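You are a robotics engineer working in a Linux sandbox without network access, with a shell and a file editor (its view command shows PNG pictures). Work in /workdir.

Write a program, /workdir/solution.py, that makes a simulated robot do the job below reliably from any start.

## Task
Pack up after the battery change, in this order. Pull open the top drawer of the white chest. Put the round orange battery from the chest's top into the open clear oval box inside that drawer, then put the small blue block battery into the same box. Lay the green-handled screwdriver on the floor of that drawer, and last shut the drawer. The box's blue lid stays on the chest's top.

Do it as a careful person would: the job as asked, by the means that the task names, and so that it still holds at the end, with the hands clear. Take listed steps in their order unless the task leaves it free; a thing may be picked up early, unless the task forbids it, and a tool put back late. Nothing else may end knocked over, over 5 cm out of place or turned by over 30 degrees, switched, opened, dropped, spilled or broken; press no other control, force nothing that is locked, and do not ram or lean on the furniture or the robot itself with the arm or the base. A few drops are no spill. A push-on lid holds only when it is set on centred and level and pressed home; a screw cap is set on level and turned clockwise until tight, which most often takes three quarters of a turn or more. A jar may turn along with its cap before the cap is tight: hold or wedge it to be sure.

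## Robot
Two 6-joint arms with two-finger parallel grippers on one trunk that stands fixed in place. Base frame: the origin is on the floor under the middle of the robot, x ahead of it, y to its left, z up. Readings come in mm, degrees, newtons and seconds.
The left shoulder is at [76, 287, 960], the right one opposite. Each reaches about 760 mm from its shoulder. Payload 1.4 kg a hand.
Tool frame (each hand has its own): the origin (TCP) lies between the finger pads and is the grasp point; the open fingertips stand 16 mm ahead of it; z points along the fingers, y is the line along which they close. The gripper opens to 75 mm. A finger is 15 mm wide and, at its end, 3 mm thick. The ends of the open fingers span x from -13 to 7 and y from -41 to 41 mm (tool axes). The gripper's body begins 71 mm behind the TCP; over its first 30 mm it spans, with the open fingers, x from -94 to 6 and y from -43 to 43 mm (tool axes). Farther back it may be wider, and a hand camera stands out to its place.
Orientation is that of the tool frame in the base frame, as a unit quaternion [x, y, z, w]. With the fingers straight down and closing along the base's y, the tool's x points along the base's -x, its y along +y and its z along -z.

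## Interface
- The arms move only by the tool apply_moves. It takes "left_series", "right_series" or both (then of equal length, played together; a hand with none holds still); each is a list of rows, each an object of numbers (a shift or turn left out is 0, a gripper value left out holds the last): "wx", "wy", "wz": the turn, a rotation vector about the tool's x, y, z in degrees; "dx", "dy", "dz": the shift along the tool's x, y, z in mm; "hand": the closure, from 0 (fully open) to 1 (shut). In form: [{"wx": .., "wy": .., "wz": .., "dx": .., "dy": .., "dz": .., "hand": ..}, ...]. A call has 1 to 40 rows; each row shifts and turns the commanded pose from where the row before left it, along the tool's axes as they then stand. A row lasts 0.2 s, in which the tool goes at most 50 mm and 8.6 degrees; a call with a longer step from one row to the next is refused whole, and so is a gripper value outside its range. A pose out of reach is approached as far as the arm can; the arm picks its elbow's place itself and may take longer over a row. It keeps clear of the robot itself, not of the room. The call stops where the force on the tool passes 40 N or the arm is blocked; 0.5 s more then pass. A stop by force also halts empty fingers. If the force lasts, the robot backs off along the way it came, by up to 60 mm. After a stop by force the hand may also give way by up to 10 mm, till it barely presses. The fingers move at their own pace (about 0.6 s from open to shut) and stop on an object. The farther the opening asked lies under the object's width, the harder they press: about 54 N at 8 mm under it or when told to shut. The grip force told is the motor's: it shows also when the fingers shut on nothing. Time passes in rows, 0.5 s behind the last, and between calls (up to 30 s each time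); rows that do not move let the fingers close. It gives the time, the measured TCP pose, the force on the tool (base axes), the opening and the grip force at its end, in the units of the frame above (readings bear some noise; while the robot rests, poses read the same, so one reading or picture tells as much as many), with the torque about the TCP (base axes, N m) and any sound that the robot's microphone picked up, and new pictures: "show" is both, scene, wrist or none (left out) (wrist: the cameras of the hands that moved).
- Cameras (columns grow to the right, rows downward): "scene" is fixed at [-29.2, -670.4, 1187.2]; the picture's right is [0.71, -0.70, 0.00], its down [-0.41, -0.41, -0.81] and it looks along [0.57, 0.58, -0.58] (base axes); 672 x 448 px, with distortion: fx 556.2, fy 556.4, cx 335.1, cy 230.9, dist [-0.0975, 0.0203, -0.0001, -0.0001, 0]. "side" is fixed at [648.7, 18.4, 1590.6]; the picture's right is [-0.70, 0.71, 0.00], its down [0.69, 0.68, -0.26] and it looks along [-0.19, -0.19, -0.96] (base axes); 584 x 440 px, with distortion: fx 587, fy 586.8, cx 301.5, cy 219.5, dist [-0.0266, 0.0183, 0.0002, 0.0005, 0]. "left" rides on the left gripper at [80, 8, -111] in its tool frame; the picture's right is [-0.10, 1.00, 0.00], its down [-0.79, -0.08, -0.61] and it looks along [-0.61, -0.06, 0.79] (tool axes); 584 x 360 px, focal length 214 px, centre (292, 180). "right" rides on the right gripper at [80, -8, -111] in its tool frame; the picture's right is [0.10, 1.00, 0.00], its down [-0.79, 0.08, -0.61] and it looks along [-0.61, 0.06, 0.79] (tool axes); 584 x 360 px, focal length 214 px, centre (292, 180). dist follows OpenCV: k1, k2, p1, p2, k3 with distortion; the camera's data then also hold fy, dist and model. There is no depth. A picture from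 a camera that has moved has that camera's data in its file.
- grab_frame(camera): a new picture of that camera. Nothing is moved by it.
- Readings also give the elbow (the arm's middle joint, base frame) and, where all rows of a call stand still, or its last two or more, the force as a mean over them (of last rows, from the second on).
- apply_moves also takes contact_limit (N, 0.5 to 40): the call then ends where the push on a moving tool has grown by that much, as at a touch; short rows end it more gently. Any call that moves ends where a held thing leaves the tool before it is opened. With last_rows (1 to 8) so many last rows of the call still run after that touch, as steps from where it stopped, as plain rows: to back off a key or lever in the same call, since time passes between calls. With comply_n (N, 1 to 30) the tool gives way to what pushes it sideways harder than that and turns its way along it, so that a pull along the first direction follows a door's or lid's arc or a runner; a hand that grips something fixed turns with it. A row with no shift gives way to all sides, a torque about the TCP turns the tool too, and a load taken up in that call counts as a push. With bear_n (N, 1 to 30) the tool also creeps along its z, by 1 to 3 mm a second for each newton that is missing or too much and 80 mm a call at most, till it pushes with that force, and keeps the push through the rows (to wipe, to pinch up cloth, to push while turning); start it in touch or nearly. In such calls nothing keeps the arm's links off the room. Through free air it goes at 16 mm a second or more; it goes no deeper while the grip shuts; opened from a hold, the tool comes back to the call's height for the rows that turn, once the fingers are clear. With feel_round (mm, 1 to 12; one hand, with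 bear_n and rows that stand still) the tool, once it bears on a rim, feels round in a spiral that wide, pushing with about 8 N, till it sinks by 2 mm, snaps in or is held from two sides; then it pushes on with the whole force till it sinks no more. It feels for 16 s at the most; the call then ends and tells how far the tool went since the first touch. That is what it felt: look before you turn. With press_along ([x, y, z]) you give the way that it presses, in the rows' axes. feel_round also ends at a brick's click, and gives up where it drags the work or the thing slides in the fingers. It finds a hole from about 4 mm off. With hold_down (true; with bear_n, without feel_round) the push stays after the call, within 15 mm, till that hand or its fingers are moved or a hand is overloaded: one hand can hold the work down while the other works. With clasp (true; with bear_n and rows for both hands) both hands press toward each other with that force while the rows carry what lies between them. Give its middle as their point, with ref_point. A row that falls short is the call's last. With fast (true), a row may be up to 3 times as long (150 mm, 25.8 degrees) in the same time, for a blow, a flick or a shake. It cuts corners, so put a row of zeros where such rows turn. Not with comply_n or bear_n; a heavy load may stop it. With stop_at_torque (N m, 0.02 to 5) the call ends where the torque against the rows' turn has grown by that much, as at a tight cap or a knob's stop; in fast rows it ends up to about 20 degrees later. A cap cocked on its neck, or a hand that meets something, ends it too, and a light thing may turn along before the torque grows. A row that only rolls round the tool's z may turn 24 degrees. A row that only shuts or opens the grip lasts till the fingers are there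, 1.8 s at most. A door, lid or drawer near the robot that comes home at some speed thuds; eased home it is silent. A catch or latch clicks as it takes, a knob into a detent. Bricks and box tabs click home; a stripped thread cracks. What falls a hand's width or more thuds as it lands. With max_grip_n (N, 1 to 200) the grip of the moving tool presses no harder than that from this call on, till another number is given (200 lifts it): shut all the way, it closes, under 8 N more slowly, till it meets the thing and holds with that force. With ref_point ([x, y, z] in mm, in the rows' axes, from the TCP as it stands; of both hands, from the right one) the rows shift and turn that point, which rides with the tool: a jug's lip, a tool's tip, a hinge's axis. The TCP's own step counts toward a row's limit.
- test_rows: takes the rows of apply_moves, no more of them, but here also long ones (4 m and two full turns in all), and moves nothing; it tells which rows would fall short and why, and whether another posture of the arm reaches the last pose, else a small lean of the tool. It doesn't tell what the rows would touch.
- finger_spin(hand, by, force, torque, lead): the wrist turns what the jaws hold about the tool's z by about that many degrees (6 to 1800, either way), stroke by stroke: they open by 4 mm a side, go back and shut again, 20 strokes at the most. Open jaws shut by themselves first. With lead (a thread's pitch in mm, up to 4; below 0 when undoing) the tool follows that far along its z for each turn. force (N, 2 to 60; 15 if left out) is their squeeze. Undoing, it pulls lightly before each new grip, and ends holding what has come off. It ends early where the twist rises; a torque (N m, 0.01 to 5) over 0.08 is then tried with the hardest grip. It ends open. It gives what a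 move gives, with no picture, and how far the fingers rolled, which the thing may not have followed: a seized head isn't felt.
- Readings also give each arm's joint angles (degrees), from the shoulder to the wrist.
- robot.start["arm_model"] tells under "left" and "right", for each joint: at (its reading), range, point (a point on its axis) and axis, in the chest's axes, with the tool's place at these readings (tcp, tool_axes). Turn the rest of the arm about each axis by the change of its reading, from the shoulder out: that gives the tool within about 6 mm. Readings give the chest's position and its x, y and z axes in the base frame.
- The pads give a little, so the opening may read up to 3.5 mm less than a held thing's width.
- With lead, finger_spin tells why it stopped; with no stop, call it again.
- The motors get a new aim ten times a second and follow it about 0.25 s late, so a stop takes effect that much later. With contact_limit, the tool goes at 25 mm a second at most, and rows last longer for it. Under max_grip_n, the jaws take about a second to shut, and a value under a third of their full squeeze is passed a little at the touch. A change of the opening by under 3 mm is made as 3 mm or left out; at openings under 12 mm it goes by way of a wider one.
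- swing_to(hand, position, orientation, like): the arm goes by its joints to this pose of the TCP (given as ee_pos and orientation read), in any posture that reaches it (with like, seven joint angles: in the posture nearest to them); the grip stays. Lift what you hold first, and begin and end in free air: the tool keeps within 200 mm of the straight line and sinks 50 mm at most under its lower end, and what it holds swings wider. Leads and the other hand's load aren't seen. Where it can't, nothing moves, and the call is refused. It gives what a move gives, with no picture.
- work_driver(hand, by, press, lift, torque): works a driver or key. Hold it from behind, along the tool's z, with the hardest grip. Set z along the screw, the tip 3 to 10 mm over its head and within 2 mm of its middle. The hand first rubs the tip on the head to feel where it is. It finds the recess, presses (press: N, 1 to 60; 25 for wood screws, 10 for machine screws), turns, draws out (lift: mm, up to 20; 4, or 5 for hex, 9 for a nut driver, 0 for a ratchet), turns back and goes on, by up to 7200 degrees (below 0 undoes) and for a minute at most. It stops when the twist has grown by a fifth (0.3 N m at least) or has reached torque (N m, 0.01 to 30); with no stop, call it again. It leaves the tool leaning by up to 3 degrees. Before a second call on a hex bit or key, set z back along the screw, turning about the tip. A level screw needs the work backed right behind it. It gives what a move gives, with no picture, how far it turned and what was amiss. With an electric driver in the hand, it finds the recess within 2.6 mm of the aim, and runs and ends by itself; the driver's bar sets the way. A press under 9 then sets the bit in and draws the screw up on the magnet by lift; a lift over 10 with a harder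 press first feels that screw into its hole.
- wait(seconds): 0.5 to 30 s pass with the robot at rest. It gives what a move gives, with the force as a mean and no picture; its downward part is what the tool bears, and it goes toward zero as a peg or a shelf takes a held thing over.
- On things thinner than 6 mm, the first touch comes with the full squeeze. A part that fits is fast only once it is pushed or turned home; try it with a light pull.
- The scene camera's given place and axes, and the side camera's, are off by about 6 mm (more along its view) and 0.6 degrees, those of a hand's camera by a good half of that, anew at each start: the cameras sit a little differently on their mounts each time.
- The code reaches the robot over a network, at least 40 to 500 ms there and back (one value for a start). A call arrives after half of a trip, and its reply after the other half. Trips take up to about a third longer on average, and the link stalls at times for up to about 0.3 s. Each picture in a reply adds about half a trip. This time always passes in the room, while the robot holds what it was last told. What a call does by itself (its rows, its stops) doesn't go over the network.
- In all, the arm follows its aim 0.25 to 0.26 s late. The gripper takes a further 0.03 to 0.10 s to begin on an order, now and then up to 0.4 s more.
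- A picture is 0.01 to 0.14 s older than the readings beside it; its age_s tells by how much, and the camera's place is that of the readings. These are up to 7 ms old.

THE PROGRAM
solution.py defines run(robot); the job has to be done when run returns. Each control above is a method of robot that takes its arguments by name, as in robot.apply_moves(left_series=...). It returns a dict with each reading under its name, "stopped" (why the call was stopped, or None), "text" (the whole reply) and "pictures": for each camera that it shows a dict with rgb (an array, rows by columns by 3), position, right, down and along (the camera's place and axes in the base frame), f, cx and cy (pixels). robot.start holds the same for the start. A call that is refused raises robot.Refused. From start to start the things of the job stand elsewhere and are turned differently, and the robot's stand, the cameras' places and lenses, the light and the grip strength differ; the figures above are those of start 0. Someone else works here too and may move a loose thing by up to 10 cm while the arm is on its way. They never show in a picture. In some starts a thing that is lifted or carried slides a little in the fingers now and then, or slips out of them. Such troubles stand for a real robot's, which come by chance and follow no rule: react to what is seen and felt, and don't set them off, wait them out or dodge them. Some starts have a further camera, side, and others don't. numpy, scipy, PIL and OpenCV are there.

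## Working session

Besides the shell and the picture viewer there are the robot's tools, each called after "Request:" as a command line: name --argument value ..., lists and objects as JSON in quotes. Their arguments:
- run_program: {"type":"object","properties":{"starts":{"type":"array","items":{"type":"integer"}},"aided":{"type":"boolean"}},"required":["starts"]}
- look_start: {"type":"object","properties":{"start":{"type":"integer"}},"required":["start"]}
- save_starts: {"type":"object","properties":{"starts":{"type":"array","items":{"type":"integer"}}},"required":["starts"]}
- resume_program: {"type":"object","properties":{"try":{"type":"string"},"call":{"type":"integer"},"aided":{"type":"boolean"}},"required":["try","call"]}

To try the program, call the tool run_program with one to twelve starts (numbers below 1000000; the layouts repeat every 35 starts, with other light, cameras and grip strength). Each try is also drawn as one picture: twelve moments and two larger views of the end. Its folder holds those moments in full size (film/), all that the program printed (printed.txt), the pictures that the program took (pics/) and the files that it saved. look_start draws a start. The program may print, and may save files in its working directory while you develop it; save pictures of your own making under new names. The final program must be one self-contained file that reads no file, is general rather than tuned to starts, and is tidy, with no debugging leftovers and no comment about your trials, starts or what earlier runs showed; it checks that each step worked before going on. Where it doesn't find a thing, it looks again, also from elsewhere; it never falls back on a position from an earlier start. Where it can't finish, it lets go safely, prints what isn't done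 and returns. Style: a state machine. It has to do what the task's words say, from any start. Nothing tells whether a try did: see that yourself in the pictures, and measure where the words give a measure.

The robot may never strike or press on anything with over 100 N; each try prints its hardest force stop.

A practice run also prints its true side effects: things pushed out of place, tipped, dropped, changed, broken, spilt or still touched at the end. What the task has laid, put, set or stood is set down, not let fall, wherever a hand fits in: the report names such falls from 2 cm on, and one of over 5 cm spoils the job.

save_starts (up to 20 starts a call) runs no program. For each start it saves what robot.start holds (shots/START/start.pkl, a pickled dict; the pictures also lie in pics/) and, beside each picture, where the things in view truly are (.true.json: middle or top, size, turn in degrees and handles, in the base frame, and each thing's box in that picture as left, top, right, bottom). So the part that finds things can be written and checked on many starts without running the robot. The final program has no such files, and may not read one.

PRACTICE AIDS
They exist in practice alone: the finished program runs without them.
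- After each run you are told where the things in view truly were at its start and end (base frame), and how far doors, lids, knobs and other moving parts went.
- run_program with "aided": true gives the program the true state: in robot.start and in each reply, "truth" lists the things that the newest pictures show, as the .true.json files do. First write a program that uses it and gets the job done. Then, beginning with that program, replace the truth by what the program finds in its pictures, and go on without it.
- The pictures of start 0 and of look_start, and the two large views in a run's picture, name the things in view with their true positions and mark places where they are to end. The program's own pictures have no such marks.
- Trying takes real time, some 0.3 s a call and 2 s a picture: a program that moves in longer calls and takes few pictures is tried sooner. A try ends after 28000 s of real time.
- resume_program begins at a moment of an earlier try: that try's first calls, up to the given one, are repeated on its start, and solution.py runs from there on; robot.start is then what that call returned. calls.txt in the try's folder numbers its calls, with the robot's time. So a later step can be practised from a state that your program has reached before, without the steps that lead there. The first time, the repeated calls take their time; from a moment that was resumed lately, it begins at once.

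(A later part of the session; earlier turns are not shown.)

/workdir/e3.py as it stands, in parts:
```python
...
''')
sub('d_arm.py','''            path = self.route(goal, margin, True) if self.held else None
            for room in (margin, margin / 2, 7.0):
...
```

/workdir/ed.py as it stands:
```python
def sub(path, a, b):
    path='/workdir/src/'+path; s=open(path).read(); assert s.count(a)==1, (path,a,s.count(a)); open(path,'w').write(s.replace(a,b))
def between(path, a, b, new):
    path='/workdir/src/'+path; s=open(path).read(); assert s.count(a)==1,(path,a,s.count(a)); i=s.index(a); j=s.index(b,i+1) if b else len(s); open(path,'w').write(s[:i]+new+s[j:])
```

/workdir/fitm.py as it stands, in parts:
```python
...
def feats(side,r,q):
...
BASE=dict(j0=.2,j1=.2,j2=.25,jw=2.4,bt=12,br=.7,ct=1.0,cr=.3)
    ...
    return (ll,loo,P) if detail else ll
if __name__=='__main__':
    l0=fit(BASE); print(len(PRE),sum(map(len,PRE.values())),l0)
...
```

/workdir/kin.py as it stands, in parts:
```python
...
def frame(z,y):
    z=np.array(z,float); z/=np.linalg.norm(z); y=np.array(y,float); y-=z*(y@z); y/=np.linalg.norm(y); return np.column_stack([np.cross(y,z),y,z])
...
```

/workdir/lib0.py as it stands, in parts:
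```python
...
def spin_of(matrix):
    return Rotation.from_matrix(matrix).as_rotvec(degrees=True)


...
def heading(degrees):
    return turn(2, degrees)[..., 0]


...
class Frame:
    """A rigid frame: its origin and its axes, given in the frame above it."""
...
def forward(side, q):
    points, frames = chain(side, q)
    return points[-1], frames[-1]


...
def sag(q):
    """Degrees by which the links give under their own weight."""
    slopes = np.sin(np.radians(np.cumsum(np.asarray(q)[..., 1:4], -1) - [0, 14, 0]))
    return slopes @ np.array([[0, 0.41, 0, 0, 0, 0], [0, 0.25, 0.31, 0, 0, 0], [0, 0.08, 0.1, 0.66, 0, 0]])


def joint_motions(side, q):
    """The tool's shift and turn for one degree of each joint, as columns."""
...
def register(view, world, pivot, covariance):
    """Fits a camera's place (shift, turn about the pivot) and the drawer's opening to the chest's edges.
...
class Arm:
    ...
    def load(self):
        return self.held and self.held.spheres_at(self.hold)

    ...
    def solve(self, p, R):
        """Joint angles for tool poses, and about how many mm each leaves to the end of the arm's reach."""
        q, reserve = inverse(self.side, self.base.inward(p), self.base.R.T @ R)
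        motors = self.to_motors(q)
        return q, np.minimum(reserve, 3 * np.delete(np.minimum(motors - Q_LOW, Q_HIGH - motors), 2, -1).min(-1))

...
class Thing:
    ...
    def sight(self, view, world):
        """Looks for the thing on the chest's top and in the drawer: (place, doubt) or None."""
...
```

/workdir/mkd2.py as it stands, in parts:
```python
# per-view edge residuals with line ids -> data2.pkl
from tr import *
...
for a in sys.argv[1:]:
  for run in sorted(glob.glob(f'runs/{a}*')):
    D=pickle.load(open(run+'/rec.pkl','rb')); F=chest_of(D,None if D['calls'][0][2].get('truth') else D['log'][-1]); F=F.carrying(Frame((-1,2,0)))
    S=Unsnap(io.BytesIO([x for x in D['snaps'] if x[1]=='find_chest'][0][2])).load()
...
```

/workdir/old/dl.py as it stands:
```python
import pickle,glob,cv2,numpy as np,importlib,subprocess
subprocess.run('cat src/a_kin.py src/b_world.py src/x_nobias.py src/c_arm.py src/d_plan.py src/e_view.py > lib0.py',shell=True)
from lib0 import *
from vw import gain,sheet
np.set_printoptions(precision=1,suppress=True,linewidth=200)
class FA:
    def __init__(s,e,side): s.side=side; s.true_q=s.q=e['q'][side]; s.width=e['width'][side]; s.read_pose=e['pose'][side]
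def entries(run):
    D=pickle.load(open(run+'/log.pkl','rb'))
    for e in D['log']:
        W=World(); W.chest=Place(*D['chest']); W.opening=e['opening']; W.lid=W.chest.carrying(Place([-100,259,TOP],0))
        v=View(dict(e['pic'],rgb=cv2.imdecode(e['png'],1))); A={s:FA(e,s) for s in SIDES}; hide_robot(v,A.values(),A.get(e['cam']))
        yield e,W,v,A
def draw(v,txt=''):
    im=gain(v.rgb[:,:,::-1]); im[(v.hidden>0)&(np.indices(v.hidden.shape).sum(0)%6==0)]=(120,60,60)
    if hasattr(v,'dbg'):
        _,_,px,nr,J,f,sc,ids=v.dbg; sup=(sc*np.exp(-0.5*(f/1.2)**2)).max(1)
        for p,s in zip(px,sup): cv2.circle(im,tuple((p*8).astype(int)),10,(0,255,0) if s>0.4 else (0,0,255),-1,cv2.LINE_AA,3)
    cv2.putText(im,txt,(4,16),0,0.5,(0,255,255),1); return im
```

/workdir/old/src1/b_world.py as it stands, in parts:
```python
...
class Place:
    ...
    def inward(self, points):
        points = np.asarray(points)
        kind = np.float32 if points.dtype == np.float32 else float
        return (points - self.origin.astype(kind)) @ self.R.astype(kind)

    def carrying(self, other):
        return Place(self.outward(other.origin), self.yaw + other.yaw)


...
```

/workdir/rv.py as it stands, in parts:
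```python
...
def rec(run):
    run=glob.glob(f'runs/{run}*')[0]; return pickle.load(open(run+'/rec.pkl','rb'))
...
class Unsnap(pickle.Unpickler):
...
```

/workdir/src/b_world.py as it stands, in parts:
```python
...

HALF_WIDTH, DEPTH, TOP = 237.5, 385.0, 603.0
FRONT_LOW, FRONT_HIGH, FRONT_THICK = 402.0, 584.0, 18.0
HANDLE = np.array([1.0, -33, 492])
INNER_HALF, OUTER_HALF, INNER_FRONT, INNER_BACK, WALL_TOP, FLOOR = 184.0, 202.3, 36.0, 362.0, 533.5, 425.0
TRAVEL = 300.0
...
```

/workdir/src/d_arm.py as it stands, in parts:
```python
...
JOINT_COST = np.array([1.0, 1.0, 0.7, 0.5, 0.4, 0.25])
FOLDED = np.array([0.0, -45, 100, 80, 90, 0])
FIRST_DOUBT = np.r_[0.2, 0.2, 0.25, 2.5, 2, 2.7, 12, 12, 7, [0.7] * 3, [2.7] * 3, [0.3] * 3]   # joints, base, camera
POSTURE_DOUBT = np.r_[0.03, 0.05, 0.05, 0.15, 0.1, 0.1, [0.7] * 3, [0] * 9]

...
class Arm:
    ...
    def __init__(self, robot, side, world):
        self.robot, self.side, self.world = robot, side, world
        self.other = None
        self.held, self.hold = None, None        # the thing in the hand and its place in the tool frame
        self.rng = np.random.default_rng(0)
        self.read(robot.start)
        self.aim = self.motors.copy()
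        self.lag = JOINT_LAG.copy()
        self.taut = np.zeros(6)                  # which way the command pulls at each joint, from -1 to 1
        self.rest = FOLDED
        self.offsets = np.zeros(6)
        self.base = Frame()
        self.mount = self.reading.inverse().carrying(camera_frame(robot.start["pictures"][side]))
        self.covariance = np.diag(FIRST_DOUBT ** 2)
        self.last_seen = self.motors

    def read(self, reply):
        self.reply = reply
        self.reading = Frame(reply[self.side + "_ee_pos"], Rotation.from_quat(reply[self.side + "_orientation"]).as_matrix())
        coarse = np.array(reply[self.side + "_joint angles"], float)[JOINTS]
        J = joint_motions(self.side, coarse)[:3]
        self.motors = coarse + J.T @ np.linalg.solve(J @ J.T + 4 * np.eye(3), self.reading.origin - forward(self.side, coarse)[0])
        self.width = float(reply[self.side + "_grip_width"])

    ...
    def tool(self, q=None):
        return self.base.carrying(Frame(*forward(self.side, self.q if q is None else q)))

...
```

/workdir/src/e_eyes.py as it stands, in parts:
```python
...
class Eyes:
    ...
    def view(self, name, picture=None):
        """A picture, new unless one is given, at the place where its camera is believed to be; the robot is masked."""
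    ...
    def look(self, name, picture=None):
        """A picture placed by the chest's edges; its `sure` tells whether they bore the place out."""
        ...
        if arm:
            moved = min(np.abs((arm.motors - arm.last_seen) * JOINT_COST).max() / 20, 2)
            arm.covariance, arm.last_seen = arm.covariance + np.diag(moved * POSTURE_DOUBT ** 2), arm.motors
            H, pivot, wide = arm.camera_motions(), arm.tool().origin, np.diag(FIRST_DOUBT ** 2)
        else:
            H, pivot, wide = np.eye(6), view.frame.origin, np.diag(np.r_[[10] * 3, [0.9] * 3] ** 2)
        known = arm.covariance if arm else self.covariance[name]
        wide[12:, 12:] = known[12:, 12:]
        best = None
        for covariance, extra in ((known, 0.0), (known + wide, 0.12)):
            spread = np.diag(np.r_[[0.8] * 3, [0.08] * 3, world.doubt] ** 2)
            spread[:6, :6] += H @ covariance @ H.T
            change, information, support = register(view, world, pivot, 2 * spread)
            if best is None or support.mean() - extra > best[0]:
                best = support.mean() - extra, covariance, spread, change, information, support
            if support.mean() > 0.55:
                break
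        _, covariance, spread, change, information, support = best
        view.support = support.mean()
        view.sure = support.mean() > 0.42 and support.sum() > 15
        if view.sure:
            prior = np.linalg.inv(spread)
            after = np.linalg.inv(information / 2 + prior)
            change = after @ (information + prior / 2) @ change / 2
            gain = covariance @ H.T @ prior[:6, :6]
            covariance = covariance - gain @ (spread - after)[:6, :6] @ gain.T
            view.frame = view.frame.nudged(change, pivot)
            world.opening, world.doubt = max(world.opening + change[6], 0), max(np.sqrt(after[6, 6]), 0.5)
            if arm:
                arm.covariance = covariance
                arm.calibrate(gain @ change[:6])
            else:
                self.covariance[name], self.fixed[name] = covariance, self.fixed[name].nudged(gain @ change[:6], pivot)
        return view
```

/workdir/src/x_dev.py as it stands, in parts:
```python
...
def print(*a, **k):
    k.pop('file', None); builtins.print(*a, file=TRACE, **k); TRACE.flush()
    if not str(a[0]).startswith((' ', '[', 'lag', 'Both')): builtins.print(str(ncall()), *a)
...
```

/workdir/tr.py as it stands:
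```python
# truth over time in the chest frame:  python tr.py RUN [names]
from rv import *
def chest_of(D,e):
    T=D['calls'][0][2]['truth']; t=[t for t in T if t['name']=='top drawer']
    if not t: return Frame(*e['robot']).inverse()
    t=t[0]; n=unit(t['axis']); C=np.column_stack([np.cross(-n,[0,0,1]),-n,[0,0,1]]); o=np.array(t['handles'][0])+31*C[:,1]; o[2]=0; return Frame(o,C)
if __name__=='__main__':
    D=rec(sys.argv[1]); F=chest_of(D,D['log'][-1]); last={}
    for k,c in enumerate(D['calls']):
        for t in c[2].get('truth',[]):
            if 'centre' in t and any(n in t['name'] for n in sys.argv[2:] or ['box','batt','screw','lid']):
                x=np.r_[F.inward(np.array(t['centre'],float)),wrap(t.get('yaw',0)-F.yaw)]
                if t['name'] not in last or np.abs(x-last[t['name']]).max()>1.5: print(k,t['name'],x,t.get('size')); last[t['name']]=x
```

```bash
cd /workdir && export OMP_NUM_THREADS=1 OPENBLAS_NUM_THREADS=1 && cat > fit5.py <<'E'
from fitm import *
from scipy.linalg import cho_factor,cho_solve
D2=pickle.load(open('data2.pkl','rb'))
def offs(side,rows):
    off=np.zeros(6)
    for it in range(2):
        o=[]
        for r in rows:
            q=r['m']+sag(r['m'])+off; p,R=forward(side,q); o.append(np.linalg.solve(joint_motions(side,q)[3:,3:],spin_of(r['R']@R.T)))
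        off[3:]+=np.median(o,0)
    return off
LINES=sorted({i for rows in D2.values() for r in rows for i in r['ids']},key=str)
G=[(l,ax) for l in LINES if l[0]!='bar' for ax in range(3) if 'xyz'[ax]!=l[0]]
V={}
for key,rows in D2.items():
    if len(rows)<6: continue
    off=offs(key[1],rows); L=[]
    for r in rows:
        q=r['m']+sag(r['m'])+off; p,R=forward(key[1],q); f=feats(key[1],r,q); y=np.r_[r['p']-p,spin_of(r['R']@R.T)]+f['jw']@off[3:]
        for k in ('link','gain','bt','br','jw'):
            for i in range(f[k].shape[1]): f[f'{k}{i}_']=f[k][:,i:i+1]
        keep=r['w']>.2; ids=[i for i,k in zip(r['ids'],keep) if k]; names=sorted(set(ids),key=str); E=np.array([[i==n for n in names] for i in ids],float)
        Gm=np.array([[r['J3'][keep][j,ax]*(i==l) for l,ax in G] for j,i in enumerate(ids)])
        L.append(dict(f=f,z=r['res'][keep]+r['J'][keep,:6]@y,J=r['J'][keep],w=r['w'][keep],E=E,depth=r['depth'][keep],G=Gm,call=r['call'],y=y))
    V[key]=L
def ll(pri,sp=.6,lp=0,lm=0,noise=(.8,.1),g=0,detail=False,hom=False):
    tot=0; A=np.zeros((len(G),len(G))); b=np.zeros(len(G)); out={}
    for key,L in V.items():
        n=None; 
        for v in L:
            H=np.hstack([v['f'][k]*s for k,s in pri.items()]); X=np.hstack([v['J'][:,:6]@H,v['G']*g])
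            N=np.hstack([v['J']*np.r_[np.repeat(noise,3),1.0],v['E']*lp,v['E']*(lm*214/v['depth'])[:,None]])
            w=v['w']/sp**2; M=np.eye(N.shape[1])+(N.T*w)@N; c=cho_factor(M); Y=np.column_stack([X,v['z']]); B=(N.T*w)@Y; Q=(Y.T*w)@Y-B.T@cho_solve(c,B)
            tot-=.5*(2*np.log(np.diag(c[0])).sum()-np.log(w).sum()); n=Q if n is None else n+Q
        k=H.shape[1]; M=n[:k,:k]+np.eye(k); S=n[k:,k:]-n[k:,:k]@np.linalg.solve(M,n[:k,k:]); tot-=.5*np.linalg.slogdet(M)[1]+.5*S[-1,-1]; A+=S[:-1,:-1]; b+=S[:-1,-1]; out[key]=(M,n[:k,k:])
    A+=np.eye(len(G)); x=np.linalg.solve(A,b); tot+=.5*b@x-.5*np.linalg.slogdet(A)[1]
    if detail: return x*g,np.sqrt(np.diag(np.linalg.inv(A)))*g,{k:np.linalg.solve(M,n[:,-1]-n[:,:-1]@x)*np.concatenate([[s]*V[k][0]['f'][f].shape[1] for f,s in pri.items()]) for k,(M,n) in out.items()}
    return tot
if __name__=='__main__':
    B=dict(BASE,bt=8)
    for sp in (.2,.3,.45): print('sp',sp,round(ll(B,sp)))
    for lp,lm in ((.15,0),(.3,0),(.6,0),(0,.3),(0,.6),(.2,.3)): print(lp,lm,[round(ll(B,.3,lp,lm,g=g)) for g in (0,1.5)], round(ll(dict(B,link=2),.3,lp,lm,g=1.5)))
    x,s,P=ll(B,.3,.3,0,g=1.5,detail=True)
    for gg,a,b in zip(G,x,s):
        if abs(a)>2.5*b and abs(a)>.6: print(gg,'%.1f ± %.1f'%(a,b))
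E
time python fit5.py
```

```text
sp 0.2 -93553
sp 0.3 -26255
sp 0.45 -5791
0.15 0 [-6607, -3707] -3476
0.3 0 [-2449, -886] -693
0.6 0 [-1274, -155] 9
0 0.3 [-3340, -1561] -1346
0 0.6 [-1189, -451] -297
0.2 0.3 [-1048, 23] 207
(('x', 0, 33, 0), 1) -0.8 ± 0.2
(('x', 0, 401, 0), 1) 1.2 ± 0.3
(('x', 0, 402, 1), 2) 1.8 ± 0.6
(('x', 0, 584, 1), 2) 1.3 ± 0.1
(('x', 0, 585, 0), 1) 1.3 ± 0.1
(('x', 0, 585, 0), 2) 1.4 ± 0.1
(('x', 0, 586, 0), 1) 0.9 ± 0.1
(('x', 0, 586, 0), 2) 1.0 ± 0.1
(('x', 0, 603, 0), 2) 1.5 ± 0.1
(('x', 18, 584, 1), 2) 1.4 ± 0.1
(('x', 36, 534, 1), 2) 1.2 ± 0.1
(('x', 385, 603, 0), 1) 2.0 ± 0.2
(('x', 385, 603, 0), 2) 2.2 ± 0.1
(('y', -184, 534, 1), 0) -3.9 ± 0.2
(('y', -202, 534, 1), 0) -3.5 ± 0.2
(('y', -238, 603, 0), 0) -2.6 ± 0.2
(('y', -238, 603, 0), 2) 1.8 ± 0.1
(('y', 238, 603, 0), 2) 1.9 ± 0.1
(('z', -238, 0, 0), 0) -1.0 ± 0.3
(('z', -238, 0, 0), 1) 0.6 ± 0.2
(('z', -238, 0, 1), 1) -0.9 ± 0.3
(('z', 238, 0, 0), 1) 0.8 ± 0.2
(('z', 238, 0, 1), 1) -1.2 ± 0.2
(('z', 238, 385, 0), 0) 0.9 ± 0.3
(('z', 238, 385, 0), 1) -4.1 ± 1.0
real	0m8.583s
user	0m8.481s
sys	0m0.076s
```

```bash
cd /workdir && export OMP_NUM_THREADS=1 OPENBLAS_NUM_THREADS=1 && cat > fit6.py <<'E'
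from fit5 import *
B=dict(BASE,bt=8); h=dict(sp=.4,lp=.3,lm=.4); noise=[.8,.1]
l=ll(B,g=2,noise=noise,**h)
for it in range(2):
    for k in h:
        for m in (1.35,.74):
            l2=ll(B,g=2,noise=noise,**{**h,k:h[k]*m})
            if l2>l: l=l2; h[k]*=m; break
    for i in (0,1):
        for m in (1.4,.7):
            n=list(noise); n[i]*=m; l2=ll(B,g=2,noise=n,**h)
            if l2>l: l=l2; noise=n; break
    print(l,h,noise)
for k,ss in dict(j0=(.5,),j1=(.5,),j2=(.5,),ct=(.5,2),cr=(.15,.6),br=(.4,1.2),link=(1,2.5),sag=(.2,),axes=(.1,),back=(.1,),tq=(.2,),gain=(.15,),back1=(.1,)).items():
    print(k,[(s,round(ll({**B,k:s},g=2,noise=noise,**h)-l)) for s in ss],end='; ')
print()
x,s,P=ll(B,g=2,noise=noise,detail=True,**h)
for gg,a,b in zip(G,x,s):
    if b<1.2: print(gg,'%.1f ± %.1f'%(a,b))
M=np.array(list(P.values())); print(M.mean(0)); print(M.std(0))
E
time python fit6.py; python - <<'E'
import json,glob
t=json.load(open(glob.glob('/workdir/shots/0/pics/*scene.true.json')[0]))
for x in (t if isinstance(t,list) else t.get('things',t)): print(x)
E
```

```text
6285.096069762698 {'sp': 0.4, 'lp': 0.405, 'lm': 0.54} [1.1199999999999999, 0.13999999999999999]
6357.090702188034 {'sp': 0.4, 'lp': 0.405, 'lm': 0.3996} [1.1199999999999999, 0.19599999999999998]
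j0 [(0.5, -2)]; j1 [(0.5, 11)]; j2 [(0.5, 8)]; ct [(0.5, -1), (2, -16)]; cr [(0.15, 2), (0.6, -27)]; br [(0.4, -1), (1.2, -22)]; link [(1, 32), (2.5, 46)]; sag [(0.2, 27)]; axes [(0.1, 22)]; back [(0.1, 9)]; tq [(0.2, 25)]; gain [(0.15, 35)]; back1 [(0.1, 7)]; 
(('x', 0, 33, 0), 1) -0.9 ± 0.3
(('x', 0, 401, 0), 1) 0.8 ± 0.4
(('x', 0, 401, 0), 2) 0.5 ± 0.8
(('x', 0, 402, 1), 1) -0.8 ± 0.6
(('x', 0, 402, 1), 2) 2.2 ± 1.0
(('x', 0, 584, 1), 1) -0.2 ± 0.2
(('x', 0, 584, 1), 2) 1.5 ± 0.2
(('x', 0, 585, 0), 1) 1.4 ± 0.2
(('x', 0, 585, 0), 2) 1.5 ± 0.2
(('x', 0, 586, 0), 1) 0.8 ± 0.2
(('x', 0, 586, 0), 2) 0.9 ± 0.2
(('x', 0, 603, 0), 1) 0.1 ± 0.2
(('x', 0, 603, 0), 2) 1.5 ± 0.2
(('x', 18, 584, 1), 1) -0.1 ± 0.2
(('x', 18, 584, 1), 2) 1.6 ± 0.2
(('x', 36, 534, 1), 1) -0.4 ± 0.2
(('x', 36, 534, 1), 2) 1.3 ± 0.2
(('x', 385, 603, 0), 1) 1.7 ± 0.4
(('x', 385, 603, 0), 2) 2.1 ± 0.2
(('y', -184, 534, 1), 0) -3.9 ± 0.3
(('y', -184, 534, 1), 2) 0.3 ± 0.2
(('y', -202, 534, 1), 0) -3.4 ± 0.3
(('y', -202, 534, 1), 2) 0.5 ± 0.2
(('y', -238, 603, 0), 0) -2.5 ± 0.3
(('y', -238, 603, 0), 2) 1.8 ± 0.2
(('y', 184, 534, 1), 0) -0.1 ± 0.3
(('y', 184, 534, 1), 2) 0.4 ± 0.3
(('y', 202, 534, 1), 0) -0.2 ± 0.3
(('y', 202, 534, 1), 2) -0.5 ± 0.3
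(('y', 238, 603, 0), 0) 0.4 ± 0.3
(('y', 238, 603, 0), 2) 1.8 ± 0.2
(('z', -238, 0, 0), 0) -0.8 ± 0.5
(('z', -238, 0, 0), 1) 0.4 ± 0.3
(('z', -238, 0, 1), 1) -1.1 ± 0.4
(('z', 238, 0, 0), 0) -0.3 ± 0.4
(('z', 238, 0, 0), 1) 0.9 ± 0.3
(('z', 238, 0, 1), 0) -0.8 ± 0.6
(('z', 238, 0, 1), 1) -1.5 ± 0.3
(('z', 238, 385, 0), 0) 0.7 ± 0.4
[ -0.0  -0.0  -0.1   0.6  -0.3   0.0   2.9  -1.4   2.3   0.1  -0.6  -0.1   0.0   0.0   0.3  -0.0  -0.0   0.0]
[  0.0   0.2   0.3   2.4   1.4   1.9   8.9   2.5   2.2   0.3   0.3   0.5   0.7   0.4   0.7   0.2   0.2   0.1]
{'name': 'top drawer', 'centre': [663.0, -179.0, 464.0], 'handles': [[537.0, -57.0, 492.0]], 'moves': 'slides', 'axis': [-0.71, 0.71, 0.0], 'now': 0.0, 'shut_open': [0.0, 300.0], 'box': [312, 187, 344, 406]}
{'name': 'zinc-carbon battery', 'centre': [600.0, -83.0, 610.0], 'size': [50.0, 14.0, 14.0], 'yaw': -139.0, 'tilt': 0, 'foot_top_z': [603.0, 617.0], 'box': [342, 207, 351, 228]}
{'name': 'block battery', 'centre': [527.0, -180.0, 612.0], 'size': [26.0, 18.0, 48.0], 'yaw': -45.0, 'tilt': 90, 'foot_top_z': [603.0, 620.0], 'box': [350, 245, 367, 269]}
{'name': 'cross-head screwdriver', 'centre': [632.0, -281.0, 612.0], 'size': [170.0, 18.0, 18.0], 'yaw': 101.0, 'tilt': 0, 'foot_top_z': [603.0, 621.0], 'box': [400, 239, 495, 279]}
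real	0m9.316s
user	0m9.236s
sys	0m0.059s
```

```bash
cd /workdir && export OMP_NUM_THREADS=1 OPENBLAS_NUM_THREADS=1 && cp -r src old/src4 && python - <<'E'
from ed import *
sub('b_world.py','237.5, 385.0, 603.0','239.0, 386.6, 603.0')
sub('b_world.py','184.0, 202.3, 36.0, 362.0, 533.5, 425.0','186.0, 204.0, 36.0, 362.0, 532.4, 425.0')
E
sed -i "s/for l in LINES if l\[0\]!='bar' for/for l in LINES for/" fit5.py && sed -i 's/Frame((-1,2,0))/Frame((-2,2,0))/' mkd2.py && python mkd2.py 015 016 && python fit6.py
```

```text
5974.859908478884 {'sp': 0.4, 'lp': 0.405, 'lm': 0.54} [1.1199999999999999, 0.13999999999999999]
6055.485175841163 {'sp': 0.4, 'lp': 0.405, 'lm': 0.3996} [1.1199999999999999, 0.19599999999999998]
j0 [(0.5, -2)]; j1 [(0.5, 10)]; j2 [(0.5, 8)]; ct [(0.5, -1), (2, -16)]; cr [(0.15, 3), (0.6, -27)]; br [(0.4, -1), (1.2, -22)]; link [(1, 30), (2.5, 42)]; sag [(0.2, 27)]; axes [(0.1, 22)]; back [(0.1, 9)]; tq [(0.2, 26)]; gain [(0.15, 38)]; back1 [(0.1, 5)]; 
(('bar', 120), 0) 0.7 ± 0.6
(('bar', 120), 1) 1.3 ± 0.5
(('bar', 308), 0) -0.2 ± 0.6
(('bar', 308), 1) -0.2 ± 0.5
(('bar', 308), 2) 0.1 ± 0.8
(('bar', 492), 0) 2.0 ± 0.6
(('bar', 492), 1) -0.3 ± 0.5
(('bar', 492), 2) -0.8 ± 0.5
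(('x', 0, 33, 0), 1) -0.5 ± 0.6
(('x', 0, 401, 0), 1) 0.6 ± 0.6
(('x', 0, 401, 0), 2) 0.1 ± 0.9
(('x', 0, 402, 1), 1) -0.9 ± 0.7
(('x', 0, 402, 1), 2) 1.3 ± 1.1
(('x', 0, 584, 1), 1) -0.2 ± 0.5
(('x', 0, 584, 1), 2) 0.2 ± 0.5
(('x', 0, 585, 0), 1) 1.3 ± 0.5
(('x', 0, 585, 0), 2) 0.2 ± 0.5
(('x', 0, 586, 0), 1) 0.8 ± 0.5
(('x', 0, 586, 0), 2) -0.4 ± 0.5
(('x', 0, 603, 0), 1) 0.1 ± 0.5
(('x', 0, 603, 0), 2) 0.2 ± 0.5
(('x', 18, 584, 1), 1) -0.1 ± 0.5
(('x', 18, 584, 1), 2) 0.4 ± 0.5
(('x', 36, 532, 1), 1) -0.3 ± 0.5
(('x', 36, 532, 1), 2) 1.1 ± 0.5
(('x', 387, 603, 0), 1) 0.1 ± 0.6
(('x', 387, 603, 0), 2) 0.9 ± 0.5
(('y', -186, 532, 1), 0) -1.1 ± 0.6
(('y', -186, 532, 1), 2) 0.0 ± 0.5
(('y', -204, 532, 1), 0) -0.7 ± 0.6
(('y', -204, 532, 1), 2) 0.2 ± 0.5
(('y', -239, 603, 0), 0) -0.0 ± 0.6
(('y', -239, 603, 0), 2) 0.6 ± 0.5
(('y', 186, 532, 1), 0) -0.8 ± 0.5
(('y', 186, 532, 1), 2) 0.3 ± 0.5
(('y', 204, 532, 1), 0) -0.6 ± 0.5
(('y', 204, 532, 1), 2) -0.7 ± 0.5
(('y', 239, 603, 0), 0) 0.2 ± 0.5
(('y', 239, 603, 0), 2) 0.6 ± 0.5
(('z', -239, 0, 0), 0) 1.7 ± 0.7
(('z', -239, 0, 0), 1) 0.4 ± 0.5
(('z', -239, 0, 1), 1) -1.1 ± 0.6
(('z', 239, 0, 0), 0) -0.5 ± 0.6
(('z', 239, 0, 0), 1) 1.0 ± 0.5
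(('z', 239, 0, 1), 0) -0.9 ± 0.7
(('z', 239, 0, 1), 1) -1.8 ± 0.6
(('z', 239, 387, 0), 0) 0.5 ± 0.6
[ -0.0  -0.0  -0.1   0.7  -0.3  -0.0   2.6  -1.8   0.9   0.1  -0.6  -0.1   0.0  -0.0   0.4  -0.0  -0.0   0.0]
[  0.0   0.2   0.3   2.4   1.4   1.9   9.0   2.6   2.2   0.3   0.3   0.5   0.7   0.4   0.7   0.2   0.2   0.1]
```

```bash
cd /workdir && export OMP_NUM_THREADS=1 OPENBLAS_NUM_THREADS=1 && cat > fit7.py <<'E'
from fit5 import *
JC=np.array([1,1,.7,.5,.4,.25])
for key,L in V.items():
    for v,r in zip(L,D2[key]):
        N=np.hstack([v['J'][:,6:],v['E']*.4,v['E']*(.5*214/v['depth'])[:,None]]); w=v['w']/.45**2; M=np.eye(N.shape[1])+(N.T*w)@N; Y=np.column_stack([v['J'][:,:6],v['z']]); B=(N.T*w)@Y
        v['Q']=(Y.T*w)@Y-B.T@np.linalg.solve(M,B); v['m']=r['m']
def kf(p,extra={},detail=False):
    tot=0; out=[]
    first=np.r_[.2,.2,.25,2.5,2,2.7,12,p['by'],p['bz'],[.7]*3,[.8]*3,[.2]*3]
    walk=np.r_[p['w0'],p['w12'],p['w12'],p['w3'],p['w45'],p['w45'],[p['wt']]*2,p['wz'],[0]*9]
    for key,L in V.items():
        ex=np.concatenate([[]]+[[s]*L[0]['f'][k].shape[1] for k,s in extra.items()]); P=np.diag(np.r_[first,ex]**2); x=np.zeros(len(P)); last=L[0]['m']
        P[6,3]=P[3,6]=p.get('corr',0)*12*2.5
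        for n,v in enumerate(L):
            H=np.hstack([v['f'][k] for k in ('j0','j1','j2','jw','bt','br','ct','cr',*extra)]); moved=min(np.abs((v['m']-last)*JC).max()/20,2); last=v['m']
            P=P+np.diag(moved*np.r_[walk,0*ex]**2); S=H@P@H.T+np.diag(np.repeat([p['ft'],p['fr']],3)**2); I=v['Q'][:6,:6]; e=v['Q'][:6,6]-I@H@x; mu=H@x
            A=np.linalg.inv(I+np.linalg.inv(S)); c=A@e
            l=-.5*(v['Q'][6,6]-2*mu@v['Q'][:6,6]+mu@I@mu-e@c)-.5*np.linalg.slogdet(np.eye(6)+I@S)[1]; tot+=l
            out.append((key,v['call'],n,c,c@np.linalg.solve(S,c),np.sqrt(np.trace(S[:3,:3])),np.sqrt(np.trace(A[:3,:3]))))
            K=P@H.T@np.linalg.inv(S); x=x+K@c; P=P-K@(S-A)@K.T
    return out if detail else tot
if __name__=='__main__':
  p0=dict(by=12,bz=7,w0=.03,w12=.05,w3=.15,w45=.1,wt=.7,wz=.7,ft=.8,fr=.08); print('now',kf(p0),kf(dict(p0,corr=.9)))
  for extra in ({},dict(link=2),dict(gain=.2),dict(link=2,gain=.2,tq=.2)):
    p=dict(p0); l=kf(p,extra)
    for it in range(3):
        for k in p0:
            for m in (1.5,.67):
                l2=kf({**p,k:p[k]*m},extra)
                if l2>l: l=l2; p[k]*=m; break
    o=[x for x in kf(p,extra,True) if x[2]>=2]; e=np.array([np.linalg.norm(x[3][:3]) for x in o])
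    print(extra,round(l),{k:round(v,2) for k,v in p.items()},'corr pctl',np.percentile(e,[50,90,98,100]))
    for x in sorted(o,key=lambda x:-np.linalg.norm(x[3][:3]))[:5]: print('   ',*x[:4],'chi %.0f pred %.1f post %.1f'%x[4:])
E
time python fit7.py
```

```text
now -23097.18191042654 -23071.412335819234
{} -22933 {'by': 3.61, 'bz': 2.11, 'w0': 0.1, 'w12': 0.02, 'w3': 0.07, 'w45': 0.07, 'wt': 1.05, 'wz': 0.21, 'ft': 0.8, 'fr': 0.12} corr pctl [  2.0   4.2   7.2   9.8]
    ('015_start12', 'right') 162 16 [  7.8   5.9   0.4   0.2   0.0   0.6] chi 29 pred 3.4 post 1.4
    ('015_start7', 'left') 34 2 [  8.3   4.6   2.0  -0.2   0.2  -0.8] chi 13 pred 5.8 post 1.4
    ('015_start7', 'right') 16 2 [  5.4  -6.5   3.1   0.3  -0.3   0.5] chi 4 pred 7.6 post 1.8
    ('015_start2', 'left') 16 2 [  5.5   6.2  -2.6   0.2  -0.0   0.3] chi 9 pred 5.5 post 1.0
    ('016_start29', 'left') 28 4 [ -5.9  -5.8   1.9  -0.4   0.4  -0.2] chi 17 pred 3.7 post 1.3
{'link': 2} -22919 {'by': 3.61, 'bz': 2.11, 'w0': 0.1, 'w12': 0.02, 'w3': 0.07, 'w45': 0.07, 'wt': 0.7, 'wz': 0.21, 'ft': 0.8, 'fr': 0.12} corr pctl [  1.9   4.1   7.5   9.5]
    ('015_start7', 'left') 34 2 [  7.9   5.0   1.6  -0.2   0.2  -0.7] chi 12 pred 6.5 post 1.4
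    ('015_start2', 'left') 16 2 [  5.8   6.5  -3.2   0.2  -0.0   0.2] chi 8 pred 6.0 post 1.0
    ('016_start29', 'left') 28 4 [ -7.0  -5.2   1.7  -0.4   0.4  -0.2] chi 16 pred 4.1 post 1.3
    ('015_start7', 'right') 16 2 [  5.2  -5.7   3.7   0.3  -0.3   0.5] chi 4 pred 8.1 post 1.9
    ('016_start20', 'left') 17 2 [  5.5   6.2  -1.9   0.1   0.2   0.1] chi 5 pred 6.6 post 1.0
{'gain': 0.2} -22931 {'by': 3.61, 'bz': 2.11, 'w0': 0.1, 'w12': 0.02, 'w3': 0.05, 'w45': 0.04, 'wt': 1.05, 'wz': 0.21, 'ft': 0.8, 'fr': 0.12} corr pctl [  1.9   4.4   7.3   9.7]
    ('015_start7', 'left') 34 2 [  8.1   5.0   1.9  -0.2   0.3  -0.7] chi 11 pred 6.4 post 1.4
    ('015_start12', 'right') 162 16 [  7.7   5.4   0.2   0.1   0.1   0.5] chi 27 pred 3.4 post 1.4
    ('016_start29', 'left') 28 4 [ -6.5  -5.9   1.9  -0.4   0.5  -0.2] chi 15 pred 4.2 post 1.3
    ('015_start2', 'left') 16 2 [  5.8   6.2  -2.6   0.2  -0.0   0.2] chi 7 pred 6.3 post 1.0
    ('015_start7', 'right') 16 2 [  5.2  -6.8   2.5   0.2  -0.2   0.5] chi 4 pred 8.0 post 1.8
{'link': 2, 'gain': 0.2, 'tq': 0.2} -22909 {'by': 3.61, 'bz': 2.11, 'w0': 0.1, 'w12': 0.02, 'w3': 0.05, 'w45': 0.04, 'wt': 0.47, 'wz': 0.21, 'ft': 0.8, 'fr': 0.12} corr pctl [  1.8   4.1   7.4   9.5]
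    ('015_start7', 'left') 34 2 [  7.6   5.5   1.4  -0.2   0.3  -0.7] chi 10 pred 6.9 post 1.4
    ('015_start2', 'left') 16 2 [  6.0   6.5  -3.1   0.2  -0.0   0.2] chi 7 pred 6.6 post 1.0
    ('016_start29', 'left') 28 4 [ -7.2  -5.6   1.8  -0.5   0.5  -0.2] chi 14 pred 4.4 post 1.3
    ('016_start20', 'left') 17 2 [  5.5   6.2  -1.9   0.1   0.1   0.1] chi 4 pred 7.2 post 1.0
    ('015_start7', 'right') 16 2 [  5.0  -5.8   3.1   0.2  -0.2   0.5] chi 4 pred 8.3 post 1.9
real	0m15.671s
user	0m15.479s
sys	0m0.116s
```

```bash
cd /workdir && export OMP_NUM_THREADS=1 OPENBLAS_NUM_THREADS=1 && python - <<'E'
from ed import *
sub('b_world.py','HANDLE = np.array([1.0, -33, 492])','HANDLE = np.array([2.5, -33, 492])')
sub('d_arm.py','POSTURE_DOUBT = np.r_[0.03, 0.05, 0.05, 0.15, 0.1, 0.1, [0.7] * 3, [0] * 9]','POSTURE_DOUBT = np.r_[0.1, 0.04, 0.04, 0.1, 0.08, 0.08, 1.1, 1.1, 0.5, [0] * 9]')
sub('d_arm.py','FOLDED = np.array([0.0, -45, 100, 80, 90, 0])','FOLDED = np.array([0.0, -45, 100, 72, 90, 0])')
between('e_eyes.py','        best = None\n        for covariance, extra in','            gain = covariance','''        best = None
        for covariance, extra in ((known, 0.0), (known + wide, 0.12)):
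            spread = np.diag(np.r_[[0.8] * 3, [0.12] * 3, world.doubt] ** 2)
            spread[:6, :6] += H @ covariance @ H.T
            scope = 2 * spread + np.diag(np.r_[4, 4, 2, [0] * 4] ** 2)
            change, information, support = register(view, world, pivot, scope)
            if best is None or support.mean() - extra > best[0]:
                best = support.mean() - extra, covariance, spread, (information + np.linalg.inv(scope)) @ change, information, support
            if support.mean() > 0.55:
                break
        _, covariance, spread, evidence, information, support = best
        view.support = support.mean()
        view.sure = support.mean() > 0.42 and support.sum() > 15
        if view.sure:
            prior = np.linalg.inv(spread)
            after = np.linalg.inv(information / 2 + prior)
            change = after @ evidence / 2
''')
E
cat > rp.py <<'E'
# replay the looks of runs through the current Eyes:  python rp.py 015 016
from tr import *
NM={'cell':('zinc-carbon battery',-4.5,0),'block':('block battery',1.9,90),'driver':('cross-head screwdriver',-45.5,0)}
ALL=[]
def replay(run):
    D=pickle.load(open(run+'/rec.pkl','rb')); F=chest_of(D,D['log'][-1]).carrying(Frame((-2.5,2,0))); J=Unsnap(io.BytesIO([x for x in D['snaps'] if x[1]=='survey'][0][2])).load(); W=J.world; out=[]; errs=[]
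    for e in D['log']:
        r=[c[2] for c in D['calls'][:e['call']+1] if 'left_ee_pos' in c[2]][-1]
        for a in J.arms.values(): a.read(r); a.held=None
        if abs(W.opening-e['opening'])>6: W.opening=e['opening']; W.doubt=4
        pic=dict(D['calls'][e['call']][2]['pictures'][e['cam']]); pic['rgb']=cv2.imdecode(pic['rgb'],1); a=J.arms.get(e['cam']); p0=a and a.tool().origin
        v=J.eyes.look(e['cam'],pic); old=Frame(*e['frame']); d=v.frame.origin-old.origin
        if a:
            c=a.tool().origin-p0
            if not v.sure or v.support<.6 or np.linalg.norm(d)>7: out.append(f"{e['call']}{e['cam'][0]} s{v.support:.2f} corr{c} vs old{d}")
            tr={t['name']:t for t in D['calls'][e['call']][2].get('truth',[])}
            for k,(n,off,dy) in NM.items():
                t=W.things[k]
                if n in tr and tr[n]['centre'][2]<615 and tr[n]['centre'][2]>605 and v.sure and not e['held']:
                    s=t.sight(v,W)
                    if s and s[1]<2.5: errs.append(s[0].origin-(F.inward(np.array(tr[n]['centre'],float))+heading(tr[n]['yaw']-F.yaw+dy)*off))
    errs=np.array(errs); ALL.extend(errs); print(run[5:],len(D['log']),'err mean',errs.mean(0)[:2],'max',np.abs(errs).max(0)[:2],*out,sep=' | ',flush=True)
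for a in sys.argv[1:]:
    for run in sorted(glob.glob(f'runs/{a}*')): replay(run)
print(np.mean(ALL,0),np.std(ALL,0))
E
(python rp.py 015 > o0.txt & python rp.py 016 > o1.txt; wait; cat o0.txt o1.txt)
```

```text
015_start12 | 51 | err mean | [-1.3  0.3] | max | [4.9 1.3] | 162r s0.88 corr[-8.9 -0.7 -1. ] vs old[-12.4   0.5  -4. ] | 178r s0.85 corr[-1.   0.6 -0.1] vs old[-14.1   0.3  -3.2] | 182l s0.79 corr[ 5.9 -0.6  0. ] vs old[ 7.5 -2.7  0. ] | 184l s0.71 corr[ 2.9 -0.1 -0.1] vs old[10.7 -2.4  0. ]
015_start2 | 41 | err mean | [ 0.5 -1.1] | max | [0.8 3. ]
016_start13 | 49 | err mean | [0.1 0.9] | max | [2.4 1.7]
016_start18 | 75 | err mean | [-0.1  0.9] | max | [2.1 3.6]
016_start20 | 48 | err mean | [1.  0.4] | max | [2.8 1. ]
016_start22 | 44 | err mean | [0.1 1.1] | max | [1.2 2.4]
016_start29 | 40 | err mean | [-0.4  0.9] | max | [2.  1.9]
016_start3 | 50 | err mean | [0.3 0. ] | max | [1.5 0.7] | 35l s0.81 corr[-5.5  4.6 -0.8] vs old[-6.3  4.3  4.1] | 40l s0.73 corr[ 0.5 -1.1  0.3] vs old[-7.   2.5  4.4]
016_start31 | 46 | err mean | [-0.5  0.8] | max | [1.1 2.2]
016_start6 | 55 | err mean | [1.4 0.1] | max | [2.7 0.4]
[ 0.2  0.7 -0.2] [1.2 0.9 0.1]/workdir/rp.py:22: RuntimeWarning: Mean of empty slice.
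  errs=np.array(errs); ALL.extend(errs); print(run[5:],len(D['log']),'err mean',errs.mean(0)[:2],'max',np.abs(errs).max(0)[:2],*out,sep=' | ',flush=True)
numpy/_core/_methods.py:144: RuntimeWarning: invalid value encountered in scalar divide
  ret = ret.dtype.type(ret / rcount)
Traceback (most recent call last):
  File "/workdir/rp.py", line 24, in <module>
    for run in sorted(glob.glob(f'runs/{a}*')): replay(run)
                                                ~~~~~~^^^^^
  File "/workdir/rp.py", line 22, in replay
    errs=np.array(errs); ALL.extend(errs); print(run[5:],len(D['log']),'err mean',errs.mean(0)[:2],'max',np.abs(errs).max(0)[:2],*out,sep=' | ',flush=True)
                                                                                  ~~~~~~~~~~~~^^^^
IndexError: invalid index to scalar variable.
```

```bash
cd /workdir && export OMP_NUM_THREADS=1 OPENBLAS_NUM_THREADS=1 && grep -h "box \[" runs/01[56]*/trace.txt | awk '{printf "%s/%s ", $(NF-2), $NF}'; echo; grep -n "box\|look" runs/016_start18/trace.txt | sed -n 10,40p | cut -c1-110; python rv.py 2 016_start18:42,44,47,49
```

```text
120/58 22/11 29/15 122/54 19/13 29/18 100/54 106/55 18/13 24/11 20/18 102/57 21/14 97/45 19/13 21/15 66/51 97/78 55/51 77/74 63/48 97/74 58/53 91/77 69/48 19/10 11/10 95/43 20/16 25/14 74/38 12/11 23/12 92/49 18/9 15/12 93/41 23/13 26/14 101/39 18/11 17/10 106/52 20/11 23/16 18/17 64/28 20/14 
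21:   look 34 scene sure 0.77 open 293.3  orange [-109.8   64.5  609.9] 65 ±3.3; blue b [ 91.3  46.3 611.7] 5 
22:   look 35 side sure 0.82 open 292.3  orange [-110.1   64.4  609.9] 66 ±3.2; blue b [ 92.7  47.7 611.7] 3 ±
23:[35] find_the_box orange battery cpu 8
24:   look 36 scene sure 0.78 open 292.3  orange [-109.9   64.8  609.9] 66 ±3.3; blue b [ 90.8  46.1 611.7] 5 
25:   look 37 side sure 0.82 open 292.0  orange [-110.1   64.3  609.9] 66 ±3.2; blue b [ 92.8  48.  611.7] 0 ±
27:   look 40 right sure 0.73 open 291.9 doubt 3.2
28:   look 42 right sure 0.84 open 291.7 doubt 3.0 orange [-108.8   63.4  609.9] 64 ±3.8;
29:   look 44 right sure 0.82 open 291.6 doubt 2.8 orange [-108.5   66.5  609.9] 67 ±5.1; screwd [145.8 119.3 
30:   box [   1.6 -138.2  425. ] 97.8 score 66 rival 51
31:   look 47 left sure 0.84 open 291.6 doubt 2.6
32:   look 49 left sure 0.67 open 291.6 doubt 2.7 orange [-109.9   65.1  609.9] 65 ±2.6; blue b [ 94.   48.4 6
33:   look 51 left sure 0.87 open 291.6 doubt 2.5 orange [-109.9   65.1  609.9] 65 ±2.6;
34:   box [   1.4 -138.1  425. ] 98.0 score 97 rival 78
35:find_the_box: the clear box doesn't show in the drawer
37:[51] find_the_box orange battery cpu 23
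38:   look 52 scene sure 0.77 open 291.7  orange [-109.9   65.   609.9] 66 ±3.3; blue b [ 91.8  46.5 611.7] 4 
39:   look 53 side sure 0.82 open 291.6  orange [-110.1   64.5  609.9] 66 ±3.2; screwd [145.6 118.2 611.8] 160
40:   look 56 right sure 0.87 open 291.6 doubt 2.4 orange [-109.8   62.8  609.9] 67 ±4.2;
41:   look 58 right sure 0.78 open 291.6 doubt 2.5
42:   look 60 right sure 0.83 open 291.6 doubt 2.4 orange [-109.2   63.9  609.9] 68 ±3.3;
43:   box [   4.  -137.6  425. ] 94.8 score 55 rival 51
44:   look 63 left sure 0.87 open 291.6 doubt 2.2 blue b [ 94.8  50.3 611.7] -3 ±3.9; screwd [145.6 118.2 611.
45:   look 65 left sure 0.81 open 291.5 doubt 2.3
46:   look 67 left sure 0.83 open 291.2 doubt 2.4 orange [-108.9   64.2  609.9] 66 ±3.9; blue b [ 95.6  50.6 6
47:   box [   1.7 -137.   425. ] 97.6 score 77 rival 74
48:find_the_box: the clear box doesn't show in the drawer
50:[67] find_the_box orange battery cpu 28
51:   look 68 scene sure 0.78 open 291.4  orange [-110.    65.3  609.9] 65 ±3.3; blue b [ 91.5  46.5 611.7] 5 
52:   look 69 side sure 0.83 open 291.3  blue b [ 91.5  46.5 611.7] 5 ±2.7; screwd [145.8 118.4 611.8] 161 ±3.
53:   look 72 right sure 0.92 open 291.3 doubt 2.2
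54:   look 74 right sure 0.80 open 291.3 doubt 2.3 orange [-108.8   65.6  609.9] 68 ±3.0; blue b [ 94.4  47.2 
```

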